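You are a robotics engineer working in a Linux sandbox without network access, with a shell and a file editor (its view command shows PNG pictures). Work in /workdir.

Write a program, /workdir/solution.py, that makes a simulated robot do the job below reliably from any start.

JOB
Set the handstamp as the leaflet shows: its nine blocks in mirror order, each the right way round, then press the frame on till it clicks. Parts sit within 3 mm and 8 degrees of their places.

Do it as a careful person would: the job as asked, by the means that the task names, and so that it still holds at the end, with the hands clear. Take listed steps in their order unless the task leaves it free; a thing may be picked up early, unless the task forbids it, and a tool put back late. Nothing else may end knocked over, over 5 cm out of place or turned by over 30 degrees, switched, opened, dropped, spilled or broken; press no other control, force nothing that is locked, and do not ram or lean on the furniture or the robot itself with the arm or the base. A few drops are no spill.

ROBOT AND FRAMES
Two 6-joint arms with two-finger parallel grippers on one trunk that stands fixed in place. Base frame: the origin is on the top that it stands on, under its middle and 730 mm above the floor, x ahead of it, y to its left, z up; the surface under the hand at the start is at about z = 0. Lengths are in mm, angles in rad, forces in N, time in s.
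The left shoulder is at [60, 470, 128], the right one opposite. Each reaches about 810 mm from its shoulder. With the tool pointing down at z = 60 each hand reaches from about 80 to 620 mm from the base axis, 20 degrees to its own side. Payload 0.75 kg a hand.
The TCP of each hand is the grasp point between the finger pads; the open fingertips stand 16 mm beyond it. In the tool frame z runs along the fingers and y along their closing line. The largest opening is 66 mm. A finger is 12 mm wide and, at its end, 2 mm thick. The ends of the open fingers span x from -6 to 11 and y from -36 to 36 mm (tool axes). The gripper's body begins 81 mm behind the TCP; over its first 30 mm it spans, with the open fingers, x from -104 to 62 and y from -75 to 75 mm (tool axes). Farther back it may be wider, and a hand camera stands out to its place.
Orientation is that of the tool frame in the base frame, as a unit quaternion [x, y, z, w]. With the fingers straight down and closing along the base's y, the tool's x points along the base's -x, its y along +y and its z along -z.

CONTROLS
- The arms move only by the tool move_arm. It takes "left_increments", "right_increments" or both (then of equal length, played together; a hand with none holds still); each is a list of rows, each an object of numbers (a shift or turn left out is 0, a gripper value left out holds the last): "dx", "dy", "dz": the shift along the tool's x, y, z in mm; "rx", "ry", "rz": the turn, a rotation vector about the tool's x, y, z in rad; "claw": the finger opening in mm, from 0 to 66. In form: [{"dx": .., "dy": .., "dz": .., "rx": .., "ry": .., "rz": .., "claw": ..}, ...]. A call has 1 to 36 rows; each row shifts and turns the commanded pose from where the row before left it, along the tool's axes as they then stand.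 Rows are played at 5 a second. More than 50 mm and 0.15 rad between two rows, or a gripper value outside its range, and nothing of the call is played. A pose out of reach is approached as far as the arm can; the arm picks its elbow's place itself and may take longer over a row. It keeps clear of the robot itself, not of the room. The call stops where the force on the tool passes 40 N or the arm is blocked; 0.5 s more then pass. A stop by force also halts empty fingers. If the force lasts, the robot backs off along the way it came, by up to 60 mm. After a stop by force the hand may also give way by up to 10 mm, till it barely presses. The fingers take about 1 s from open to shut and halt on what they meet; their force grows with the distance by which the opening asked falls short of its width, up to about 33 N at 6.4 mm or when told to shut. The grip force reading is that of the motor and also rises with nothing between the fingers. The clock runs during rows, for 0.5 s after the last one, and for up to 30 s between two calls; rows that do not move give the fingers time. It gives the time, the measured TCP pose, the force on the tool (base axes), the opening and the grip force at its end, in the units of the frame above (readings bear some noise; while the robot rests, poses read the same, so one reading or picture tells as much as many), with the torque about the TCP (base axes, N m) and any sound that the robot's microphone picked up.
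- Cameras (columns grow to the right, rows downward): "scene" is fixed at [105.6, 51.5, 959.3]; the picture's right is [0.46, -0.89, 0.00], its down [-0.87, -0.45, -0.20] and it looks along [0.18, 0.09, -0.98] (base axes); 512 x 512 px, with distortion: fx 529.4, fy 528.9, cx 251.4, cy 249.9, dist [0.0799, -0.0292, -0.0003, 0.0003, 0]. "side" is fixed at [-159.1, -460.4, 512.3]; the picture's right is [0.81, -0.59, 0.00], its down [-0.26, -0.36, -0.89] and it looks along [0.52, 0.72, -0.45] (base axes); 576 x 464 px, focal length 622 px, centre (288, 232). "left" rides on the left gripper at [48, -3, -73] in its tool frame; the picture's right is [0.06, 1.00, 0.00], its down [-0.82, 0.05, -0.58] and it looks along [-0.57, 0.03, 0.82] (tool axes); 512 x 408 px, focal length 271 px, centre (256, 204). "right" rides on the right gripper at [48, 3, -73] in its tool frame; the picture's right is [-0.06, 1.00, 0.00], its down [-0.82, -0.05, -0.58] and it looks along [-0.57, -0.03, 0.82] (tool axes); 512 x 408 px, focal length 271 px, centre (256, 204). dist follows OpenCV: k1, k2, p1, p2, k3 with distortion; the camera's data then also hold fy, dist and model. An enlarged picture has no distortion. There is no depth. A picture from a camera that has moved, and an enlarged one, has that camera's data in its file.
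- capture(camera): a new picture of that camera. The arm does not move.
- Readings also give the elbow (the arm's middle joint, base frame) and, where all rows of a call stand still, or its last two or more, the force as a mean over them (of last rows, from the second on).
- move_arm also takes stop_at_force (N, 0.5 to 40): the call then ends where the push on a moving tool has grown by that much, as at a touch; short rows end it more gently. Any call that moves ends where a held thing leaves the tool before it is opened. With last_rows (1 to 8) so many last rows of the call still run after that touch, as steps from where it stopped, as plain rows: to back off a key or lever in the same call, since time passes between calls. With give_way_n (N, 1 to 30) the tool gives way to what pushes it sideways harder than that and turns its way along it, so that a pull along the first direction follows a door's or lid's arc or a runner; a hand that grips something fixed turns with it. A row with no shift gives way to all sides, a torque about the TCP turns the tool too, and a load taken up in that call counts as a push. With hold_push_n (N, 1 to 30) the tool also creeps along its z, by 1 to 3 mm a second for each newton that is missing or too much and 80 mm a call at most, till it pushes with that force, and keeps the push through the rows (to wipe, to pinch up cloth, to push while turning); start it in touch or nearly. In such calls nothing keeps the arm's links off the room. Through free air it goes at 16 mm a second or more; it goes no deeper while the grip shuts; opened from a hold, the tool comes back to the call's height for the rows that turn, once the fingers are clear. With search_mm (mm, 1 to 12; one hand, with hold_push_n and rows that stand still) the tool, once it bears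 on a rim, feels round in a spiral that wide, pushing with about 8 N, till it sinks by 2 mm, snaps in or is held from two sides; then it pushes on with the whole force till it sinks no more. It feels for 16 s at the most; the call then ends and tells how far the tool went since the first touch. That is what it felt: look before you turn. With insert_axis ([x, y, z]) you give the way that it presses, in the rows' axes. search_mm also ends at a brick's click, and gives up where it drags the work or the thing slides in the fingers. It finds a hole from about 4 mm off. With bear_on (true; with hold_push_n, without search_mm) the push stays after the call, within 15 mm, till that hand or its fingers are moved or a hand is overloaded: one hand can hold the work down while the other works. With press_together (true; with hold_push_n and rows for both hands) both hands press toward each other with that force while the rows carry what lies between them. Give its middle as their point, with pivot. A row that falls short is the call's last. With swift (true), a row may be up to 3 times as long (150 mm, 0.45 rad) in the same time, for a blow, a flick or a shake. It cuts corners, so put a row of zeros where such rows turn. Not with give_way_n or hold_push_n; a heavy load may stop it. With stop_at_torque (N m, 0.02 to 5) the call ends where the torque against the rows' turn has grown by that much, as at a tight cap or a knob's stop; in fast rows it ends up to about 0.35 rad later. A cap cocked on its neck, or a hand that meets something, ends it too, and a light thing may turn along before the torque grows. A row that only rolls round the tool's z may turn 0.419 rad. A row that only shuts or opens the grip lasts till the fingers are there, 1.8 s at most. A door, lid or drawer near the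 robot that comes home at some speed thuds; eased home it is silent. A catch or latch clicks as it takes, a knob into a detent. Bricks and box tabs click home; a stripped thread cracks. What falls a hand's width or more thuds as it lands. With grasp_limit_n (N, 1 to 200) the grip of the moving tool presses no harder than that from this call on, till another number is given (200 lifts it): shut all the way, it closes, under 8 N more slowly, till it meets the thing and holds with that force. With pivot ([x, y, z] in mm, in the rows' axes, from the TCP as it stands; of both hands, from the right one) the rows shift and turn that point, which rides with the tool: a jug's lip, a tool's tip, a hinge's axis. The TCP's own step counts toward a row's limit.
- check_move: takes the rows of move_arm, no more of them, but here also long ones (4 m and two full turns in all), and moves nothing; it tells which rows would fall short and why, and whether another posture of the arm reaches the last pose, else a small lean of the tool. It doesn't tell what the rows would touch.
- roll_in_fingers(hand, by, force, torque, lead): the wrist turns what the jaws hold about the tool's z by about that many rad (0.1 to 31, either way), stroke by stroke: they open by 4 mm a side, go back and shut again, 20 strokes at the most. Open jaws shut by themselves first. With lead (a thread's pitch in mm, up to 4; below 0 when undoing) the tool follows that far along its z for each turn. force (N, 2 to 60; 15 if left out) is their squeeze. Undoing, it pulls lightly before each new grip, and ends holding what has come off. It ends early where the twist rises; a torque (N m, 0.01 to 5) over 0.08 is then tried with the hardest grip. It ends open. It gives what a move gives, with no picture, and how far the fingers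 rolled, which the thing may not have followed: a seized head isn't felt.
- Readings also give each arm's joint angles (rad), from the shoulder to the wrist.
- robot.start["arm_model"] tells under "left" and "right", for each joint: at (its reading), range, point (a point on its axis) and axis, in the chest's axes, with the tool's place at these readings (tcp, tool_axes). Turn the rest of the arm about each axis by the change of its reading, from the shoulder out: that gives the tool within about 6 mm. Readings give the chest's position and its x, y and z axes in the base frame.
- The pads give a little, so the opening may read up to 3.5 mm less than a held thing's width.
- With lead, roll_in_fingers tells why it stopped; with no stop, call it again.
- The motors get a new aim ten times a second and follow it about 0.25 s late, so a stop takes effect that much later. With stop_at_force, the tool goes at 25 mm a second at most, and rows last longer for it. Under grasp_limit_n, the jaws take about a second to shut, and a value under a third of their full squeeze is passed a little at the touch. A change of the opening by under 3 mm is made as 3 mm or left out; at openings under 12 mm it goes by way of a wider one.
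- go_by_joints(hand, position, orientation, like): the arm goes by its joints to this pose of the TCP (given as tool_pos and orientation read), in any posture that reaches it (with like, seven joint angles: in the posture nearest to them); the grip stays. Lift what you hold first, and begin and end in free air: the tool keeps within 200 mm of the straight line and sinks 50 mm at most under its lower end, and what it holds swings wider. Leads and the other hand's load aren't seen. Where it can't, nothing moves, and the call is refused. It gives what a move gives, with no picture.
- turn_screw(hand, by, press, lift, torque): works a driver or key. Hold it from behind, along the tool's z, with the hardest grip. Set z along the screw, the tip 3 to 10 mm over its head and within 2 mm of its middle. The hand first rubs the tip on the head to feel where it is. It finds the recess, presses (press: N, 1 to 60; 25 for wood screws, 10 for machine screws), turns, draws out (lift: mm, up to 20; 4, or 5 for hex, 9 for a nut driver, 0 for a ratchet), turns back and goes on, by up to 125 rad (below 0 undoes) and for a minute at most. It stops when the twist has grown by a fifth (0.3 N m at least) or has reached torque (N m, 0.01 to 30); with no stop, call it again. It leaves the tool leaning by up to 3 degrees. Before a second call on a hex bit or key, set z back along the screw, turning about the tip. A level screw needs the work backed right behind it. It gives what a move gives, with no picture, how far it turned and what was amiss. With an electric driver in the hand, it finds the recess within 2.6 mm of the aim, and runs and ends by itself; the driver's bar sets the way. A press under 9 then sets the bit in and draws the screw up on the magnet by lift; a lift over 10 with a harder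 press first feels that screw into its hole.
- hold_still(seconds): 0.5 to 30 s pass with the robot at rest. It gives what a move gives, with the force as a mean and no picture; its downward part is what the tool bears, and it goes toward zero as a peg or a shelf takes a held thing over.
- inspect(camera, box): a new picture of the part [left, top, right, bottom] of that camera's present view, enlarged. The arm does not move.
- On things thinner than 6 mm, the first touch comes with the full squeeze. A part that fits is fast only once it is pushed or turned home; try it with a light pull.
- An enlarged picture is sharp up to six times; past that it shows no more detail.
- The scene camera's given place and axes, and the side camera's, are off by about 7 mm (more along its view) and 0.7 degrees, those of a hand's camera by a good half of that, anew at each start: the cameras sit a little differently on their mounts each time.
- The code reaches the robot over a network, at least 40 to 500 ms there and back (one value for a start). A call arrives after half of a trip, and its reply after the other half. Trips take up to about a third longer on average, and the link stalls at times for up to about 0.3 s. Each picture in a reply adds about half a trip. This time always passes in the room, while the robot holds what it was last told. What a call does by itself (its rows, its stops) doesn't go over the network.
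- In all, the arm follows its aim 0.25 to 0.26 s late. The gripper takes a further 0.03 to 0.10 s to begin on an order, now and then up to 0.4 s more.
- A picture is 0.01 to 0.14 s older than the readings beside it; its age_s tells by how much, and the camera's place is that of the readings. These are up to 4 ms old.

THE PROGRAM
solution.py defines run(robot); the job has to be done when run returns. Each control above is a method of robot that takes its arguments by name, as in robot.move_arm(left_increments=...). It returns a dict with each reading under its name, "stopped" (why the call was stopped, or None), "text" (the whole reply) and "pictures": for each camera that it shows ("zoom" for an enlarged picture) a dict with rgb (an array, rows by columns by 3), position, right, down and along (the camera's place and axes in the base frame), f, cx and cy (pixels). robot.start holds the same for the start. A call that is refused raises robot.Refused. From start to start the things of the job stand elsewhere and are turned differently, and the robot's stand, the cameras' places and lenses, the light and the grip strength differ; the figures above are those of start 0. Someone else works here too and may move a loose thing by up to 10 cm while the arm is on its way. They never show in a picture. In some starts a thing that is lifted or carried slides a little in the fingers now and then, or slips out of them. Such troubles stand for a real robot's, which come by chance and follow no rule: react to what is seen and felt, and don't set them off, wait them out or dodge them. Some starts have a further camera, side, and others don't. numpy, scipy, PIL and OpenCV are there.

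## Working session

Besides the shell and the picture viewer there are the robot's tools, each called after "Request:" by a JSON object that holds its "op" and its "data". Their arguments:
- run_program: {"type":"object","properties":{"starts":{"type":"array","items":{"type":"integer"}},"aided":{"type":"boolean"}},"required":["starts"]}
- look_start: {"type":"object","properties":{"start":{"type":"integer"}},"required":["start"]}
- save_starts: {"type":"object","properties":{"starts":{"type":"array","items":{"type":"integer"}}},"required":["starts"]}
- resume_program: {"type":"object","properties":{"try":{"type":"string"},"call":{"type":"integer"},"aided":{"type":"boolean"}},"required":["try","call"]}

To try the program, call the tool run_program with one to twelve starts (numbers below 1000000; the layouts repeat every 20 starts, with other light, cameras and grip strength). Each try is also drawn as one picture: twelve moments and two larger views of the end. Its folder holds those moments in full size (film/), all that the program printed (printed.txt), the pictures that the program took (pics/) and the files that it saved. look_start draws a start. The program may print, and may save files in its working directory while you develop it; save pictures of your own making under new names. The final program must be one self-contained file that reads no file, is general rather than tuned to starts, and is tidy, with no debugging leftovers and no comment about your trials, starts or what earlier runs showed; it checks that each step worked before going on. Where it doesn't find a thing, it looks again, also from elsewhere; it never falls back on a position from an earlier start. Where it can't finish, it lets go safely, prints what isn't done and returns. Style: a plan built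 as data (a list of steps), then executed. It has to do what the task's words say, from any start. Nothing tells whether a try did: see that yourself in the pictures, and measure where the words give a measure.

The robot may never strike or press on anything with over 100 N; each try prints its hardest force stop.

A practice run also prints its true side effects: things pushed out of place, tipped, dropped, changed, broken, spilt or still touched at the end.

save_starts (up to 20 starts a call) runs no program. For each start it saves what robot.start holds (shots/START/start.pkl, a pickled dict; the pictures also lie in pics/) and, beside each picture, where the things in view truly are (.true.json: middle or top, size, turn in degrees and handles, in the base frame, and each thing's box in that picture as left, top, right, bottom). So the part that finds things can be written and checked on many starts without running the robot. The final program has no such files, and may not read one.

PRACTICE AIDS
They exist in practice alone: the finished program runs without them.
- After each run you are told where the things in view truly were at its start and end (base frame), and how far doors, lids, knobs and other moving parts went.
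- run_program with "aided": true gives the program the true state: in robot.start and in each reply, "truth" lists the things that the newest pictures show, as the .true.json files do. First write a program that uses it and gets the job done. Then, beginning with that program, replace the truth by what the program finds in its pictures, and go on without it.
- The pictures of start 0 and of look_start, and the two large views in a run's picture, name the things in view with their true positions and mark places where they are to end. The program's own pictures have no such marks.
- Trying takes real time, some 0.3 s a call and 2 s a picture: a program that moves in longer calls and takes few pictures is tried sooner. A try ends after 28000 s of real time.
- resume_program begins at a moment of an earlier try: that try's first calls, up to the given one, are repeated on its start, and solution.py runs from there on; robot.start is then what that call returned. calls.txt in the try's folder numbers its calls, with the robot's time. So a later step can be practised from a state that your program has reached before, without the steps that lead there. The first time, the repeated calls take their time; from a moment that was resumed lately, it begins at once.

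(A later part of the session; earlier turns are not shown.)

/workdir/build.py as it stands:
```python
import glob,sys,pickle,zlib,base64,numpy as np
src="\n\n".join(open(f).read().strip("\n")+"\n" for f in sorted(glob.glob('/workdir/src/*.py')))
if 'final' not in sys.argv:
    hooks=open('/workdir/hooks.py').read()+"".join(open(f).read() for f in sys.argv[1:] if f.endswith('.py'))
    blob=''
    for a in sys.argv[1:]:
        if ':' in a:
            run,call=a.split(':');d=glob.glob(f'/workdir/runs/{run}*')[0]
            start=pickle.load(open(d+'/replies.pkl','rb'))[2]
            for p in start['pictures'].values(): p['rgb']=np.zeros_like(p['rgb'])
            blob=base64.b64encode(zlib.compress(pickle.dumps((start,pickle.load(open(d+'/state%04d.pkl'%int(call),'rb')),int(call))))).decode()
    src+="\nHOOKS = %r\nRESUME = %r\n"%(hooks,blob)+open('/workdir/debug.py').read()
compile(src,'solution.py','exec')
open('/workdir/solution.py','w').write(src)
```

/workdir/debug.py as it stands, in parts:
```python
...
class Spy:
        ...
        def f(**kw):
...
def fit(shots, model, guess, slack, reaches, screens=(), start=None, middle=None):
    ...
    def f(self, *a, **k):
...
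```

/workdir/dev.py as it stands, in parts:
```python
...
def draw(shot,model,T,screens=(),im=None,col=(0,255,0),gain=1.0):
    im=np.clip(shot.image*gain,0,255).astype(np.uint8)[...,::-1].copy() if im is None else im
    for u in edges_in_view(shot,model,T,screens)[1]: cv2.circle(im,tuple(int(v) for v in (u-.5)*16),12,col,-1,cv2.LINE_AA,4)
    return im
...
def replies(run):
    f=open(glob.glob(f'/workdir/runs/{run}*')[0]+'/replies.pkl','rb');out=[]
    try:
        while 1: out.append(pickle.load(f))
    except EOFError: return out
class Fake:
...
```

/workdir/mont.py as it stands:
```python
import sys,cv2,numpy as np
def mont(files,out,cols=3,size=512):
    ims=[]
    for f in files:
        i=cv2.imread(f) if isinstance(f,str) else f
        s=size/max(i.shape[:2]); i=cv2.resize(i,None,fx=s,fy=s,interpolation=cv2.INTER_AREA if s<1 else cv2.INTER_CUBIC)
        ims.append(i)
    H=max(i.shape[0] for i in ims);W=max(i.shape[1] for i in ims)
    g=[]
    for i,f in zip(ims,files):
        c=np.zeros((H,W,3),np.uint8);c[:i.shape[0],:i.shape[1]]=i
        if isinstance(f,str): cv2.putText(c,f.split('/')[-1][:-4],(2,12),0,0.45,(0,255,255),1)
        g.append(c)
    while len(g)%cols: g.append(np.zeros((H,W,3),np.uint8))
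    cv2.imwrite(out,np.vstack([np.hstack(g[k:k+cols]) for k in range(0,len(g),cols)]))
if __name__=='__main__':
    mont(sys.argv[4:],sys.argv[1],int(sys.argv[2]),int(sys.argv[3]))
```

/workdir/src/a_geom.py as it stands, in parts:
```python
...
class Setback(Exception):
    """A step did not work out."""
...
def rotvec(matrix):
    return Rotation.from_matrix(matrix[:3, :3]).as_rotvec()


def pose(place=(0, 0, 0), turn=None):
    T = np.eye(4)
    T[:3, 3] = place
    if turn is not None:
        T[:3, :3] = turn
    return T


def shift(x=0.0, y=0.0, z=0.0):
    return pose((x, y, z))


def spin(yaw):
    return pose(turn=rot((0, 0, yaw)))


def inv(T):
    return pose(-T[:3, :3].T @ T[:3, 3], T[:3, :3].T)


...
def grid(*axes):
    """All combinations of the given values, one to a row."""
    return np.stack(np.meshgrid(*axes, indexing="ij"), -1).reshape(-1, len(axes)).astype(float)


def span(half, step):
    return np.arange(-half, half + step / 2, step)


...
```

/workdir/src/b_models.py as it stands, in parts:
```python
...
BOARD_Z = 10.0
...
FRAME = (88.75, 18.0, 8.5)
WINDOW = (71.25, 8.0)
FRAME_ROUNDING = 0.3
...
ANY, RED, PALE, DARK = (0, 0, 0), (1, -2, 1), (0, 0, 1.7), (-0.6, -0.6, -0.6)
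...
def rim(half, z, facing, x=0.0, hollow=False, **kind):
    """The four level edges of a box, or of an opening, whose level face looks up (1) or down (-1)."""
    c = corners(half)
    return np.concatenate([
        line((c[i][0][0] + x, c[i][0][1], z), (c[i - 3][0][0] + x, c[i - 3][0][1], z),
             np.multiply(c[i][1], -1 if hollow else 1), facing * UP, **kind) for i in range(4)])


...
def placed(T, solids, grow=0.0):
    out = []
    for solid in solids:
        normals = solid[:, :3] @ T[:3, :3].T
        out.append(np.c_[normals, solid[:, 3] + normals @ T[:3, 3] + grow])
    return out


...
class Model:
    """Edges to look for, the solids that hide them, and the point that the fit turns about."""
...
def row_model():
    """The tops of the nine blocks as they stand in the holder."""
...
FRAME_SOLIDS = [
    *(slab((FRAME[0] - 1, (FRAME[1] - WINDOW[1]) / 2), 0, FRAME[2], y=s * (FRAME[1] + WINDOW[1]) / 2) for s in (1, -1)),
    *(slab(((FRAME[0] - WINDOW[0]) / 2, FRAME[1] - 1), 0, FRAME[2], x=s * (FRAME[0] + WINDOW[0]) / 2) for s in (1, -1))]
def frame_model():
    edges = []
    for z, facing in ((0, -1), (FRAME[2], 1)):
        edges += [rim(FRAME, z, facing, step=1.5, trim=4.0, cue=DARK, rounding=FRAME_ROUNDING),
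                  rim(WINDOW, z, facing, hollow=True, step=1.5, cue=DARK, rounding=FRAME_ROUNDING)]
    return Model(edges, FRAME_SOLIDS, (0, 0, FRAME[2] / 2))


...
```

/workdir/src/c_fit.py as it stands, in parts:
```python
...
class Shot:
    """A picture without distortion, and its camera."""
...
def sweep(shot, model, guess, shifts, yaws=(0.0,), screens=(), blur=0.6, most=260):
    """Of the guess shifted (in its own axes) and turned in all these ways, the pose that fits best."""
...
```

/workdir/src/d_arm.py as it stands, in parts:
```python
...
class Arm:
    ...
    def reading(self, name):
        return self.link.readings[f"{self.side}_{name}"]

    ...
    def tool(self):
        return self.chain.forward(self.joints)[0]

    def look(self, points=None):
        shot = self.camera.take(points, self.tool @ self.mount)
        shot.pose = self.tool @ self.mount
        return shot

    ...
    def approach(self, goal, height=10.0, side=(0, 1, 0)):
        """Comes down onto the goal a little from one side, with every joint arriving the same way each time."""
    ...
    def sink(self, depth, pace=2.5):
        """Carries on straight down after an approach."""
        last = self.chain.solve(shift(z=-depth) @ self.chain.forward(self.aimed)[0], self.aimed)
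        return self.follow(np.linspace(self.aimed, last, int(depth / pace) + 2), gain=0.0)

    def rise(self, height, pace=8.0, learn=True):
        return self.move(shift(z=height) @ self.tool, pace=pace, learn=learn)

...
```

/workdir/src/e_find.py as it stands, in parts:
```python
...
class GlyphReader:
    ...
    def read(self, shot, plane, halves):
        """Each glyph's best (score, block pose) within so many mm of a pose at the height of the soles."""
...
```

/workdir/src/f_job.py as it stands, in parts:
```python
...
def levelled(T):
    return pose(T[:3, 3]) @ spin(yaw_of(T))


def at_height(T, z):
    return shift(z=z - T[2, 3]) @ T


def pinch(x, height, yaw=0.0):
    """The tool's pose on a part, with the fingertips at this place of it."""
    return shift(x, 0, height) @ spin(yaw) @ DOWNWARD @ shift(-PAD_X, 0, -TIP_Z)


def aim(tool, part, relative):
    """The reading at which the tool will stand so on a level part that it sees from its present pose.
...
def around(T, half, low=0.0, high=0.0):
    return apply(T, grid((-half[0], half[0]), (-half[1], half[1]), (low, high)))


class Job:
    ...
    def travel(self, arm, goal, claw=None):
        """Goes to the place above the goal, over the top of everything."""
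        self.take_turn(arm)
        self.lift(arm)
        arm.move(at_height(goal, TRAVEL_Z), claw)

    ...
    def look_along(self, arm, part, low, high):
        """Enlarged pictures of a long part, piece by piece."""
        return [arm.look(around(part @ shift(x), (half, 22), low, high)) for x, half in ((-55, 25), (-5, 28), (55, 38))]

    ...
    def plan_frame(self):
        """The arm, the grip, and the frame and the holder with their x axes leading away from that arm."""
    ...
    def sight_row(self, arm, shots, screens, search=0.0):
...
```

View /workdir/v/a.png

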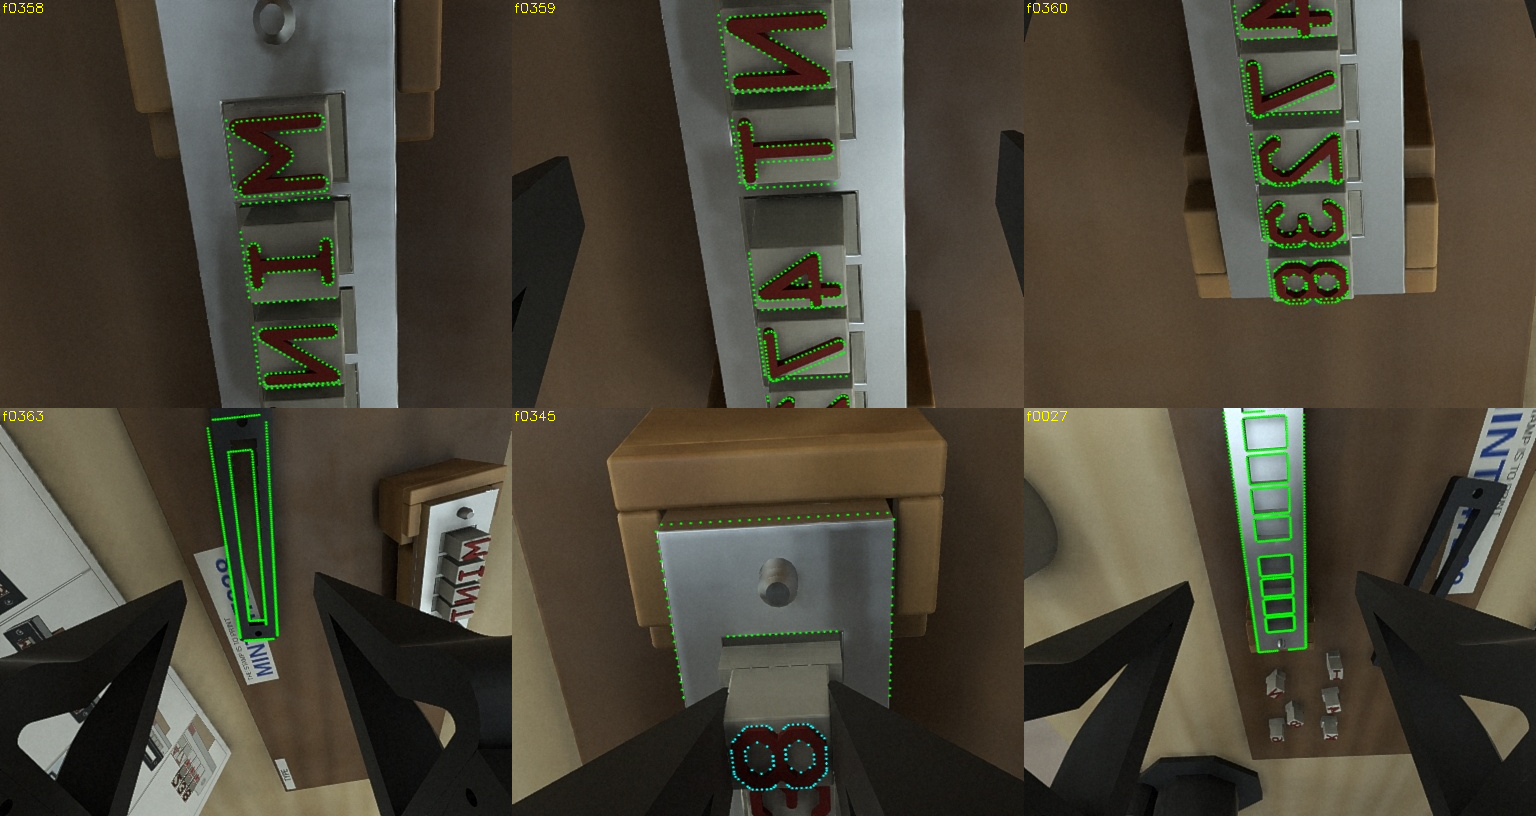

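```bash
cd /workdir && cat >> dev.py <<'E'
class Replay:
    def __init__(s,run,state=None):
        s.dir=glob.glob(f'/workdir/runs/{run}*')[0];s.R=replies(run)
        calls=sorted(int(f[-8:-4]) for f in glob.glob(s.dir+'/state*.pkl'));s.first=calls[0]
        s.job=Job(Fake(s.R[0][2]));s.by={a.side[0]:a for a in s.job.arms}
        if state is not None: s.load(state)
    def load(s,call):
        index,state,arms,readings=pickle.load(open(s.dir+'/state%04d.pkl'%call,'rb'))
        state['holder_for']={s.by[k[0]]:T for k,T in state['holder_for'].items()};state['working']=None
        vars(s.job).update(state)
        for a,d in zip(s.job.arms,arms): a.chain.zero=d.pop('zero');vars(a).update(d)
    def shot(s,call):
        i=call-s.first;n,kw,r=s.R[i]
        s.job.link.readings=next(x[2] for x in s.R[i::-1] if 'clock' in x[2])
        sh=Shot(r['pictures']['zoom']);arm=s.by.get(kw['camera'][0]) if kw['camera'] in('left','right') else None
        if arm: sh.pose=arm.tool@arm.mount
        return sh,arm
def p6(T): return np.r_[T[:3,3],np.degrees(rotvec(T))]
E
cat > t1.py <<'E'
from dev import *
import dev
P=Replay('014',350);shot,arm=P.shot(363);guess=P.job.frame
guess=guess if (guess[:3,0]@arm.tool[:3,0])<0 else guess@spin(np.pi)
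ims=[]
def fm(cue,crease):
    edges=[]
    for z,facing in((0,-1),(FRAME[2],1)):
        edges+=[rim(FRAME,z,facing,step=1.5,trim=4.0,cue=cue,rounding=FRAME_ROUNDING,crease=crease),rim(WINDOW,z,facing,hollow=True,step=1.5,cue=cue,rounding=FRAME_ROUNDING,crease=crease)]
    return Model(edges,FRAME_SOLIDS,(0,0,FRAME[2]/2))
for cue in (DARK,(-1.1,-0.1,0.8),ANY):
    model=fm(cue,0);reach=30;turn=.3
    rough,sc=sweep(shot,model,guess,grid(span(reach,reach/15),span(reach,reach/15),(-4,0,4)),span(turn,turn/6),arm.fingers,blur=1.2,most=160)
    F=fit([shot],model,rough,(6,6,6,0.02,0.04,0.05),(4,3,2,1,0.6),arm.fingers)
    print(cue,sc,p6(inv(guess)@rough),p6(inv(guess)@F.pose),F.found)
    ims.append(cv2.resize(draw(shot,model,F.pose,arm.fingers,gain=2)[:260,160:340],None,fx=3,fy=3))
ims.append(cv2.resize(np.clip(shot.image*2,0,255).astype(np.uint8)[:260,160:340,::-1],None,fx=3,fy=3))
mont(ims,'v/a.png',4,600)
E
python3 t1.py 2>&1 | cut -c1-300 | head
```

```text
(-0.6, -0.6, -0.6) 0.362026922025633 [ 8.   -4.   -4.    0.    0.    2.86] [ 6.83 -3.73 -2.16 -0.04 -0.15  1.31] 0.35564853556485354
(-1.1, -0.1, 0.8) 0.4005247323417035 [ 2. -2.  4.  0.  0. -0.] [ 1.28 -2.18  5.14 -0.99  0.68  0.17] 0.5895196506550219
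(0, 0, 0) 0.5913725287284572 [-0. -2.  4.  0.  0. -0.] [ 0.72 -1.95  3.7  -0.6  -0.86  0.2 ] 0.7811816192560175
```

View /workdir/v/a.png

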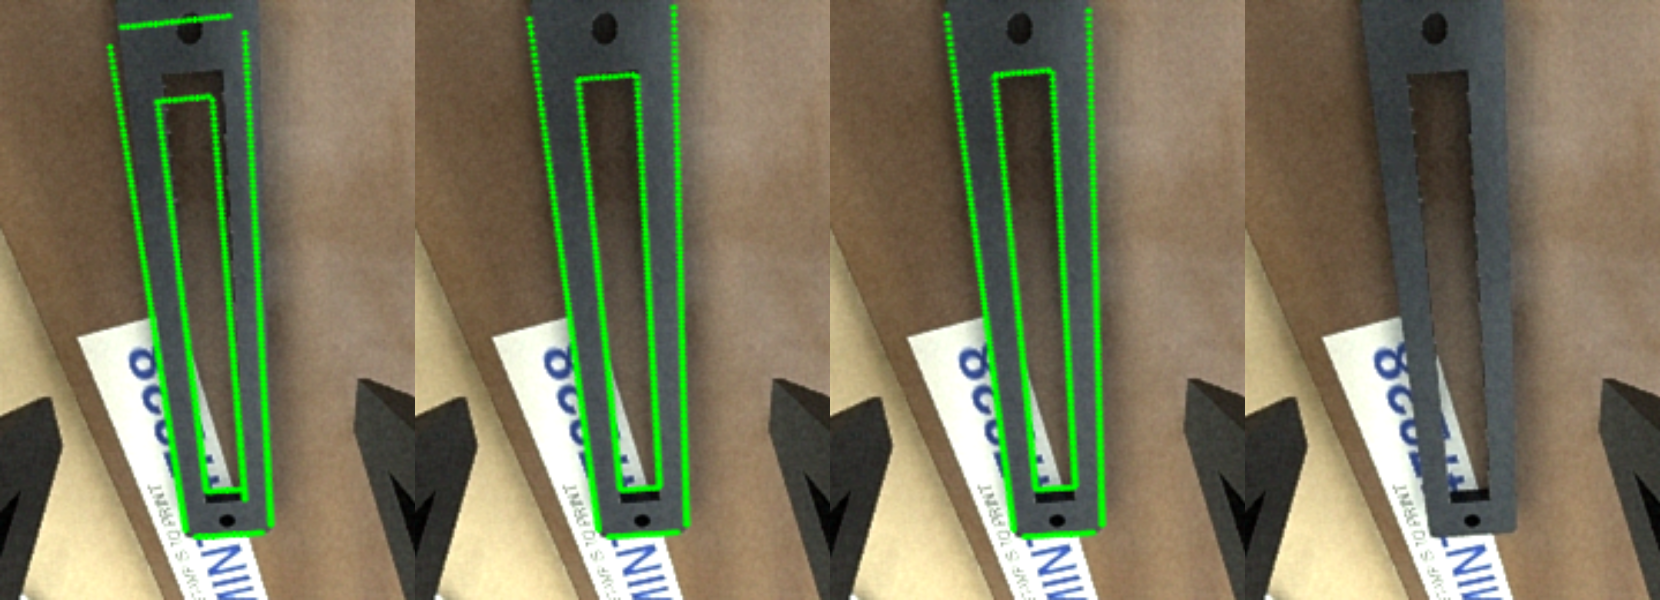

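```bash
cd /workdir && cat > ed.py <<'E'
def sub(f,a,b,n=1):
    f={'a':'a_geom','b':'b_models','c':'c_fit','d':'d_arm','e':'e_find','f':'f_job'}.get(f,f)
    f=f if '.' in f else f'/workdir/src/{f}.py'
    s=open(f).read(); assert a in s,(f,a[:70]); open(f,'w').write(s.replace(a,b) if n==0 else s.replace(a,b,n))
E
python3 - <<'E'
from ed import sub
sub('b',"trim=4.0, cue=DARK, rounding=FRAME_ROUNDING)","trim=4.0, rounding=FRAME_ROUNDING, crease=0.4)")
sub('b',"step=1.5, cue=DARK, rounding=FRAME_ROUNDING)","step=1.5, rounding=FRAME_ROUNDING, crease=0.4)")
sub('f',"model, shot = frame_model(), arm.look()","model, shot = frame_model(), arm.look(around(guess, np.add(FRAME, reach)))")
sub('f',"return levelled(seen.pose)\n        return None","return at_height(levelled(seen.pose), BOARD_Z)\n        return None")
sub('f',"(np.pi / 4, 0.003), (0, 0.05))","(np.pi / 4, 0.003), (0, 0.003))")
sub('f',"(4, 4, 4, 0.01, 0.01, 0.03), (2, 1.2, 0.7, 0.5), screens, rough,","(4, 4, 4, 0.02, 0.01, 0.03), (2, 1.2, 0.7, 0.5), screens, rough,")
E
python3 build.py 014:350; sed -n 349,352p runs/014_start3/calls.txt | cut -c1-150
```

```text
349 682.3 s move_arm
350 684.9 s move_arm
351 687.4 s move_arm
352 695.0 s move_arm
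```

Request:
{"op": "resume_program", "data": {"try": "014_start3", "call": 350}}

```text
start 3: the program ran to its end; ended at 789 s after 71 calls; force stops 0; side effects: none; picture: runs/015_start3/film.png
truly, at the start (base frame, mm): letter m block middle [299.0, 168.0, 23.0], turned -3.0 degrees; letter i block middle [270.0, -160.0, 23.0], turned -178.0 degrees; letter n block middle [209.0, -184.0, 23.0], turned 138.0 degrees; letter t block middle [221.0, 188.0, 23.0], turned -104.0 degrees; figure four block middle [270.0, -215.0, 23.0], turned -79.0 degrees; figure seven block middle [205.0, 140.0, 23.0], turned -84.0 degrees; figure two block middle [280.0, 266.0, 23.0], turned -67.0 degrees; figure three block middle [302.0, 70.0, 23.0], turned -51.0 degrees; figure eight block middle [228.0, -240.0, 23.0], turned -133.0 degrees; retaining frame middle [344.0, -84.0, 15.0], turned -101.0 degrees; letter k block middle [270.0, -270.0, 23.0], turned -96.0 degrees; type holder middle [220.0, -10.0, 40.0], turned -90.0 degrees; type board middle [280.0, -10.0, 27.0], turned -90.0 degrees; handstamp leaflet middle [560.0, 5.0, 133.0], turned -87.0 degrees; figure six block middle [205.0, -270.0, 23.0], turned -83.0 degrees; letter a block middle [205.0, 250.0, 23.0], turned -76.0 degrees
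truly, at the end (base frame, mm): letter m block middle [220.0, -75.0, 64.0], turned -89.0 degrees; letter i block middle [220.0, -59.0, 64.0], turned 90.0 degrees; letter n block middle [220.0, -44.0, 64.0], turned 90.0 degrees; letter t block middle [219.0, -29.0, 64.0], turned -90.0 degrees; figure four block middle [219.0, -6.0, 64.0], turned -90.0 degrees; figure seven block middle [219.0, 9.0, 64.0], turned -90.0 degrees; figure two block middle [219.0, 24.0, 64.0], turned -90.0 degrees; figure three block middle [219.0, 39.0, 64.0], turned -90.0 degrees; figure eight block middle [219.0, 55.0, 64.0], turned 90.0 degrees; retaining frame middle [220.0, -10.0, 67.0], turned -90.0 degrees; letter k block middle [270.0, -270.0, 23.0], turned -96.0 degrees; figure six block middle [205.0, -270.0, 23.0], turned -83.0 degrees; letter a block middle [205.0, 250.0, 23.0], turned -76.0 degrees
```

```bash
cd /workdir && cut -c1-190 runs/015_start3/log.txt | sed 's/  */ /g'
```

```text
 0.0 c350 > lay_frame
 695.2 c355 sight_row r 8 H [ 11.19 227.19 61.46 3.26 0.08 -0.28] ight_row:0.75/0.80/955
 701.3 c357 approach 20 miss [-0.11 0.15 1.49 0.3 0.07 -0.08] 
 701.3 c360 sight_row r 3 H [ 11.65 225.47 60.72 3.03 0.94 -0.08] ight_row:0.80/0.83/944
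 708.0 c363 sight_frame r 30 [352.84 -89.3 8.68 78.86] tip [-24.11 0.72 110.32 1.08 1.01 0.06] ht_frame:0.85/0.00/559
 712.6 c365 sight_frame r 8 [348.92 -90.11 8.93 79.28] tip [-24.71 -3.11 32.77 0.52 -0.1 -0.27] ht_frame:0.83/0.00/544
 720.2 c368 approach miss [-0.28 0.02 -0.42 -0.32 0.1 0.16] 
 720.2 c369 sight_frame r 8 [348.04 -90.04 9.22 79.34] tip [-25.29 -0.21 19.37 0.22 0.26 0.1 ] ht_frame:0.90/0.00/587
 724.6 c370 sink 17.7 [ 343.43 -111.96 27.46] F [0.1, 0.0, 2.7] 
 726.4 c371 grip 0 (34.8, 30.1) 
 729.0 c375 frame_in_hand r held [-24.79 0.1 2.59 0.24 -0.16 -0.51] _in_hand:1.00/0.00/826
 740.7 c379 approach 20 miss [ 0.41 -0.58 -1.74 -0.06 0.04 -0.11] 
 740.7 c382 frame_in_hand r held [-24.64 0.03 2.32 -0.62 -0.29 -0.48] _in_hand:1.00/0.00/895
 740.7 c382 sight_row r 3 H [ 12.03 225.53 61.06 2.9 0.6 -0.15] ight_row:0.67/0.75/968
 740.7 c382 sight_window r 3 OFF [-0.94 1.05 30.34 0.77 -0.15 -0.07] 
 746.6 c384 approach 10.0 miss [ 0.4 0.33 -0.02 -0.04 0.42 -0.2 ] 
 746.6 c387 frame_in_hand r held [-24.67 0.03 2.27 -0.48 -0.32 -0.47] _in_hand:0.99/0.00/817
 746.6 c387 sight_row r 0.0 H [ 12.27 225.01 61.33 2.83 0.58 -0.02] ight_row:0.72/0.80/895
 746.6 c387 sight_window r OFF [ 0.47 -0.31 19.75 0.21 0.06 -0.34] 
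 752.3 c389 approach 10.0 miss [-0.36 -0.17 -0.49 0.02 0.02 -0.03] 
 752.3 c392 frame_in_hand r held [-24.65 0.03 2.28 -0.51 -0.32 -0.45] _in_hand:1.00/0.00/814
 752.3 c392 sight_row r 0.0 H [ 12.26 225.12 61.23 2.85 0.51 -0.02] ight_row:0.73/0.81/897
 752.3 c392 sight_window r OFF [-0.23 0.45 19.75 0.07 -0.09 -0.06] 
 758.0 c394 approach 10.0 miss [-0.03 -0.36 -0.27 -0.07 0.07 -0.02] 
 758.0 c397 frame_in_hand r held [-24.66 0.04 2.31 -0.39 -0.31 -0.44] _in_hand:1.00/0.00/808
 758.0 c397 sight_row r 0.0 H [ 12.48 224.97 61.3 2.86 0.53 0.07] ight_row:0.71/0.78/866
 758.0 c397 sight_window r OFF [-0.14 -0.12 19.68 -0.04 0.08 -0.12] 
 761.7 c398 sink 8.6 [222.8 -34.42 91.25] F [-0.1, 1.2, 1.9] 
 761.7 c401 frame_in_hand r held [-24.66 0.03 2.29 -0.38 -0.32 -0.44] _in_hand:0.99/0.00/832
 761.7 c401 sight_row r 0.0 H [ 12.54 224.7 61.17 3.03 0.65 -0.08] ight_row:0.75/0.74/943
 761.7 c401 sight_window r OFF [ 0.24 0.16 12.11 0.03 -0.09 -0.02] 
 765.4 c402 sink 6.1 [222.72 -34.02 85.57] F [-0.4, 1.8, 1.5] 
 765.4 c405 frame_in_hand r held [-24.7 0.03 2.37 -0.34 -0.29 -0.42] _in_hand:0.94/0.00/811
 765.4 c405 sight_row r 0.0 H [ 12.61 223.89 61.04 2.64 0.74 -0.03] ight_row:0.77/0.78/984
 765.4 c405 sight_window r OFF [ 0.72 -0.23 6.49 -0.41 -0.11 -0.06] 
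 768.7 c406 sink 4.5 [222.94 -34.21 80.47] F [0.4, 0.9, 2.1] 
 768.7 c409 frame_in_hand r held [-24.78 0.15 2.69 1.65 -0.21 -0.42] _in_hand:0.85/0.00/757
 768.7 c409 sight_row r 0.0 H [ 12.96 223.79 60.68 2.56 0.76 0.03] ight_row:0.79/0.80/1017
 768.7 c409 sight_window r OFF [ 0.88 -0.53 1.44 -2.46 -0.11 -0.09] 
 772.1 c410 sink 3 [222.9 -33.62 79.35] F [0.5, 1.1, 8.4] 
 772.1 c413 frame_in_hand r held [-24.97 0.11 2.59 0.35 0.05 -0.41] _in_hand:0.88/0.00/775
 772.1 c413 sight_row r 0.0 H [ 12.87 223.49 60.71 2.84 0.62 -0.03] ight_row:0.78/0.79/1012
 772.1 c413 sight_window r OFF [ 1.65 -0.65 0.58 -0.92 -0.75 -0.02] 
 775.5 c414 sink 3 [222.99 -33.42 79.13] F [-0.5, -0.3, 11.5] 
 775.5 c417 frame_in_hand r held [-24.82 0.09 2.54 0.18 0.03 -0.4 ] _in_hand:0.89/0.00/786
 775.5 c417 sight_row r 0.0 H [ 12.78 223.63 60.51 2.89 0.66 0.02] ight_row:0.81/0.80/1174
 775.5 c417 sight_window r OFF [ 1.62 -0.54 0.63 -0.67 -0.76 -0.05] 
 778.9 c418 grip 52 (51.8, 0.1) 
 788.9 c421 END real 117
```

```bash
cd /workdir && python3 - <<'E'
from ed import sub
sub('f','''        raise Setback("the frame does not go over the blocks")
''','''        raise Setback("the frame does not go over the blocks")

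    def press_frame(self):
        arm, _, _, way = self.plan_frame()
        press = pinch(0, FRAME[2] + 2)
        self.travel(arm, self.holder_for[arm] @ way @ press, claw=24)
        for height, descent in ((20, 20), (5, 10)):
            arm.approach(aim(arm.tool, self.holder_for[arm] @ way, shift(z=height) @ press), descent)
            self.sight_row(arm, self.look_along(arm, self.holder_for[arm] @ way, 0, 20), arm.fingers, 3)
        for _ in range(14):
            arm.sink(2)
            if arm.reading("ft_force")[2] > 33:
                break
        arm.rise(30, learn=False)
        self.sight_row(arm, self.look_along(arm, self.holder_for[arm] @ way, 0, 20), arm.fingers, 3)
''')
sub('f','("lay_frame",), ','("lay_frame",), ("press_frame",), ')
E
ls runs/015_start3 | grep state; python3 build.py 015:419; tail -n 3 runs/015_start3/calls.txt
```

```text
state0350.pkl
state0419.pkl
419 781.5 s move_arm
420 783.7 s move_arm
421 788.9 s move_arm
```

Request:
{"op": "resume_program", "data": {"try": "015_start3", "call": 419}}

```text
start 3: the program ran to its end; ended at 831 s after 32 calls; force stops 0; side effects: none; picture: runs/016_start3/film.png
truly, at the start (base frame, mm): letter m block middle [299.0, 168.0, 23.0], turned -3.0 degrees; letter i block middle [270.0, -160.0, 23.0], turned -178.0 degrees; letter n block middle [209.0, -184.0, 23.0], turned 138.0 degrees; letter t block middle [221.0, 188.0, 23.0], turned -104.0 degrees; figure four block middle [270.0, -215.0, 23.0], turned -79.0 degrees; figure seven block middle [205.0, 140.0, 23.0], turned -84.0 degrees; figure two block middle [280.0, 266.0, 23.0], turned -67.0 degrees; figure three block middle [302.0, 70.0, 23.0], turned -51.0 degrees; figure eight block middle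 [228.0, -240.0, 23.0], turned -133.0 degrees; retaining frame middle [344.0, -84.0, 15.0], turned -101.0 degrees; letter k block middle [270.0, -270.0, 23.0], turned -96.0 degrees; type holder middle [220.0, -10.0, 40.0], turned -90.0 degrees; type board middle [280.0, -10.0, 27.0], turned -90.0 degrees; handstamp leaflet middle [560.0, 5.0, 133.0], turned -87.0 degrees; figure six block middle [205.0, -270.0, 23.0], turned -83.0 degrees; letter a block middle [205.0, 250.0, 23.0], turned -76.0 degrees
truly, at the end (base frame, mm): letter m block middle [220.0, -74.0, 64.0], turned -89.0 degrees; letter i block middle [220.0, -58.0, 64.0], turned 90.0 degrees; letter n block middle [220.0, -43.0, 64.0], turned 90.0 degrees; letter t block middle [220.0, -28.0, 64.0], turned -90.0 degrees; figure four block middle [220.0, -5.0, 64.0], turned -90.0 degrees; figure seven block middle [220.0, 10.0, 64.0], turned -90.0 degrees; figure two block middle [220.0, 25.0, 64.0], turned -90.0 degrees; figure three block middle [220.0, 40.0, 64.0], turned -90.0 degrees; figure eight block middle [219.0, 56.0, 64.0], turned 90.0 degrees; retaining frame middle [220.0, -9.0, 66.0], turned -90.0 degrees; letter k block middle [270.0, -270.0, 23.0], turned -96.0 degrees; figure six block middle [205.0, -270.0, 23.0], turned -83.0 degrees; letter a block middle [205.0, 250.0, 23.0], turned -76.0 degrees; tasting tray middle [295.0, 835.0, 14.0], turned -90.0 degrees
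```

```bash
cd /workdir && cut -c1-190 runs/016_start3/log.txt | sed 's/  */ /g'
```

```text
 0.0 c419 > press_frame
 790.1 c423 approach 20 miss [ 0.86 -0.24 -0.22 -0.04 0.03 -0.08] 
 790.1 c426 sight_row r 3 H [ 10.55 225.78 59.39 3. 1.32 -0.28] ight_row:0.83/0.81/933
 795.8 c428 approach 10 miss [-0.03 0.07 -0.71 -0.16 -0.12 0.02] 
 795.8 c431 sight_row r 3 H [ 11.04 224.94 59.33 2.97 1.29 -0.13] ight_row:0.84/0.84/1041
 799.0 c432 sink 2 [223.53 -7.97 87.19] F [0.6, -1.1, 0.2] 
 800.6 c433 sink 2 [223.43 -8.26 86.3 ] F [-0.1, 0.5, 2.3] 
 802.2 c434 sink 2 [223.5 -8.18 84.99] F [-0.4, 2.2, 4.5] 
 803.8 c435 sink 2 [223.49 -8.09 84.8 ] F [1.1, 0.1, 9.8] 
 805.4 c436 sink 2 [223.6 -8.01 84.69] F [-0.1, -0.2, 14.1] 
 807.0 c437 sink 2 [223.67 -7.91 84.73] F [1.9, 0.6, 15.4] 
 808.6 c438 sink 2 [223.67 -7.88 84.74] F [0.4, -0.9, 17.5] 
 810.2 c439 sink 2 [223.74 -7.8 84.73] F [1.1, -2.3, 18.7] 
 811.8 c440 sink 2 [223.81 -7.77 84.71] F [-0.4, -2.5, 19.5] 
 813.5 c441 sink 2 [223.71 -7.47 84.6 ] F [-0.8, -3.5, 21.2] 
 815.0 c442 KEY heard snap
 815.0 c442 sink 2 [223.77 -7.69 83.5 ] F [0.0, -5.7, 23.3] 
 816.6 c443 sink 2 [223.76 -7.68 83.49] F [-0.8, -4.5, 24.2] 
 818.2 c444 sink 2 [223.86 -7.56 83.48] F [-1.3, -5.8, 27.0] 
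 819.9 c445 sink 2 [223.84 -7.58 83.46] F [-1.2, -8.0, 29.1] 
 822.5 c449 sight_row r 3 H [ 9.7 226.17 58.97 2.95 0.64 -0.21] ight_row:0.84/0.83/1037
 831.2 c451 END real 50
```

View /workdir/runs/016_start3/film.png

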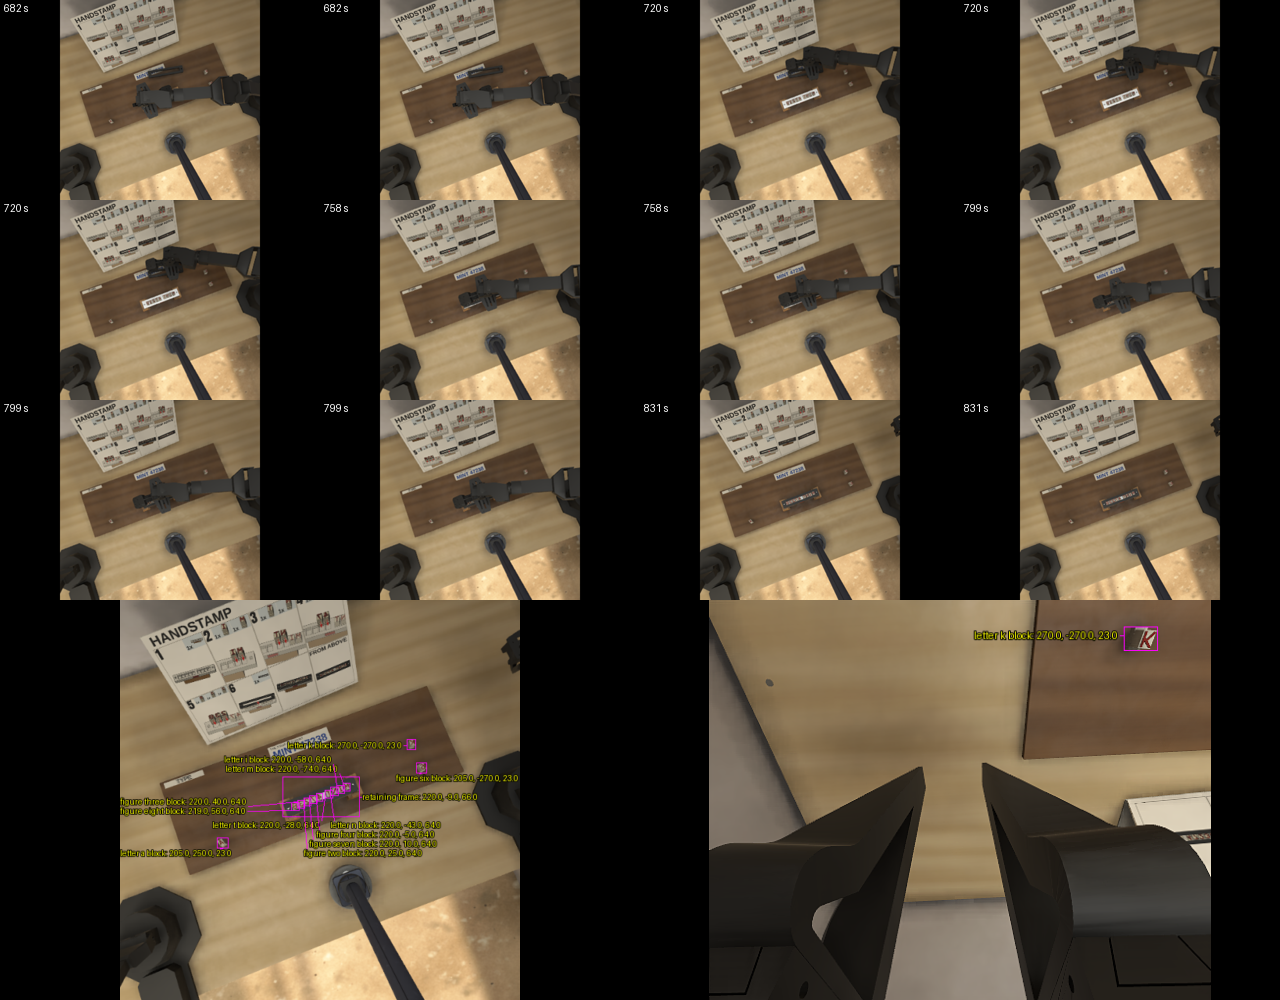

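```bash
cd /workdir && ls runs/016_start3 runs/016_start3/film | tr '\n' ' ' | cut -c1-900; python3 -c "
from dev import *
R=replies('016');print(R[23][2]['text'][-300:])"
```

```text
runs/016_start3: calls.txt f0424.jpg f0425.jpg f0426.jpg f0429.jpg f0430.jpg f0431.jpg f0447.jpg f0448.jpg f0449.jpg film film.png log.txt pics printed.txt replies.pkl solution.py state0419.pkl state0449.pkl  runs/016_start3/film: 00_682s.png 01_682s.png 02_720s.png 03_720s.png 04_720s.png 05_758s.png 06_758s.png 07_799s.png 08_799s.png 09_799s.png 10_831s.png 11_831s.png 
ger_force: 1.1
right_joint angles: [1.253, 0.475, 0.0, 1.372, 0.021, 1.21, -0.311]
right_elbow: [119.0, -289.0, 367.8]
right joints allow a turn about the tool's z of: [3.316, -2.618]
chest position: [0.1, 0.1, 127.9]
chest axes: [[1.0, 0.0, 0.0001], [0.0, 1.0, 0.0], [-0.0001, 0.0, 1.0]]
heard: snap
```

```bash
cd /workdir && ls v | tr '\n' ' '; ls runs/002_start1/pics | tr '\n' ' ' | cut -c1-700
```

```text
a.png b.png c.png d.png sc0.png sc12.png sc18.png sc6.png top.png 000_left.json 000_left.png 000_right.json 000_right.png 000_scene.json 000_scene.png 000_side.json 000_side.png 003_zoom.json 003_zoom.png 004_zoom.json 004_zoom.png 005_zoom.json 005_zoom.png 006_zoom.json 006_zoom.png 008_zoom.json 008_zoom.png 009_zoom.json 009_zoom.png 010_zoom.json 010_zoom.png 012_right.json 012_right.png 013_zoom.json 013_zoom.png 016_right.json 016_right.png 017_zoom.json 017_zoom.png 
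```

```bash
cd /workdir/runs/002_start1/pics && python3 ../../../mont.py ../../../v/a.png 3 512 003_zoom.png 004_zoom.png 005_zoom.png
```

```text
(no output)
```

View /workdir/v/a.png

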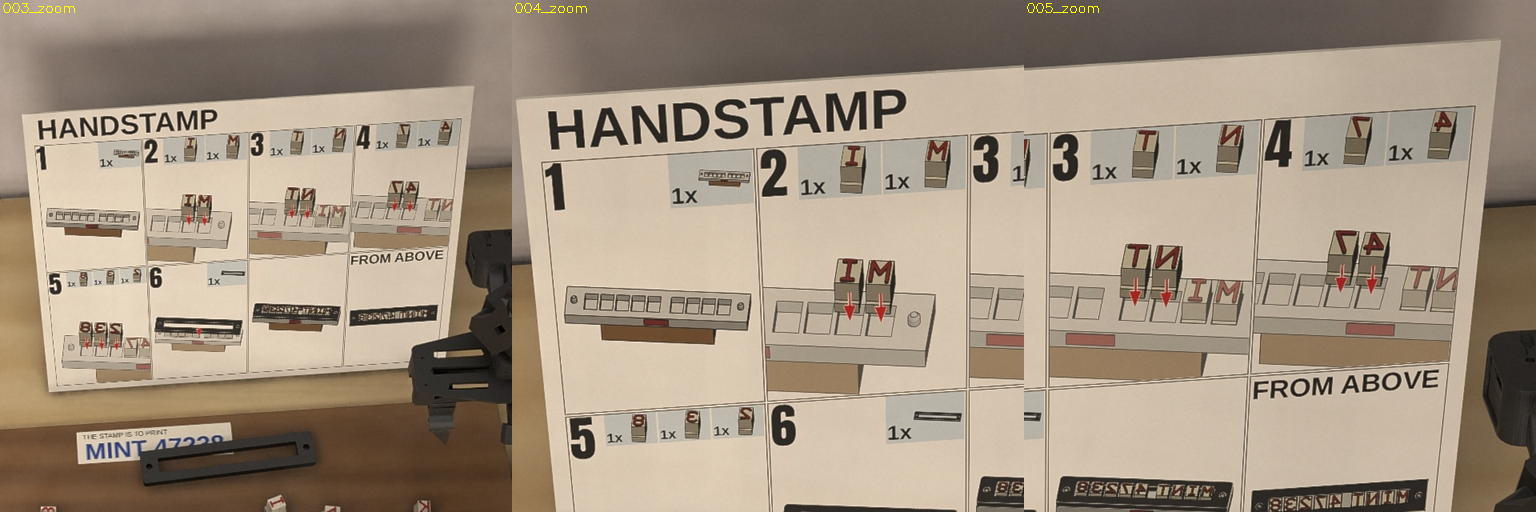

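```bash
cd /workdir && cat > t1.py <<'E'
from dev import *
P=Replay('015',419);job=P.job;arm=P.by['r'];way=spin(np.pi)
held0=inv(pinch(-24.7,2.3,-0.008));H0=job.holder_for[arm]
for c in (382,387,392,397,401,405,409):
    shots=[P.shot(c-2+k)[0] for k in range(3)]
    out=[]
    for use in (shots,shots[1:]):
        H=fit(shots,row_model(),H0,(4,4,3,.005,.01,.03),(3,2,1.2),arm.fingers+placed(arm.tool@held0,FRAME_SOLIDS,.3)).pose
        F=fit(use,frame_model(),arm.tool@held0@shift(1,0,.5),(2,1,2,.005,.05,.02),(2,1.5,.8,.5),arm.fingers,middle=(-25,0,0))
        Rw=fit(use,row_model(),H@shift(.7,0,-.5),(4,4,3,.005,.01,.03),(2,1.2,.7,.5),arm.fingers+placed(F.pose,FRAME_SOLIDS,.3))
        out.append(p6(inv(Rw.pose@way)@F.pose))
    print(c,*out)
ims=[cv2.imread(f'runs/015_start3/f{c:04d}.jpg') for c in (395,396,397,415,416,417)]
mont([cv2.convertScaleAbs(i,alpha=1.5) for i in ims],'v/a.png',3,512)
E
python3 t1.py 2>&1 | cut -c1-300 | head -20
```

```text
382 [-0.93  1.09 30.31  0.31 -0.17 -0.07] [-1.49  1.19 32.44  0.26  1.07 -0.12]
387 [ 1.46 -0.34 19.64 -0.26  0.25 -0.37] [ 0.05 -0.28 20.96 -0.19  0.82 -0.36]
392 [ 0.42  0.42 19.69 -0.13  0.03 -0.07] [-0.62  0.51 20.92 -0.1   0.65 -0.12]
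397 [-0.14 -0.14 19.67 -0.09  0.07 -0.11] [-0.43 -0.07 20.75 -0.18  0.79 -0.18]
401 [ 1.02  0.18 12.18 -0.04  0.23 -0.07] [-0.13  0.29 13.76 -0.06  1.14 -0.1 ]
405 [ 1.69 -0.33  6.47 -1.27  0.16 -0.1 ] [-0.53 -0.04  8.83 -1.    1.53 -0.17]
409 [ 2.09 -0.35  1.51 -0.75  0.21 -0.1 ] [ 0.07 -0.    3.5  -0.46  1.45 -0.29]
```

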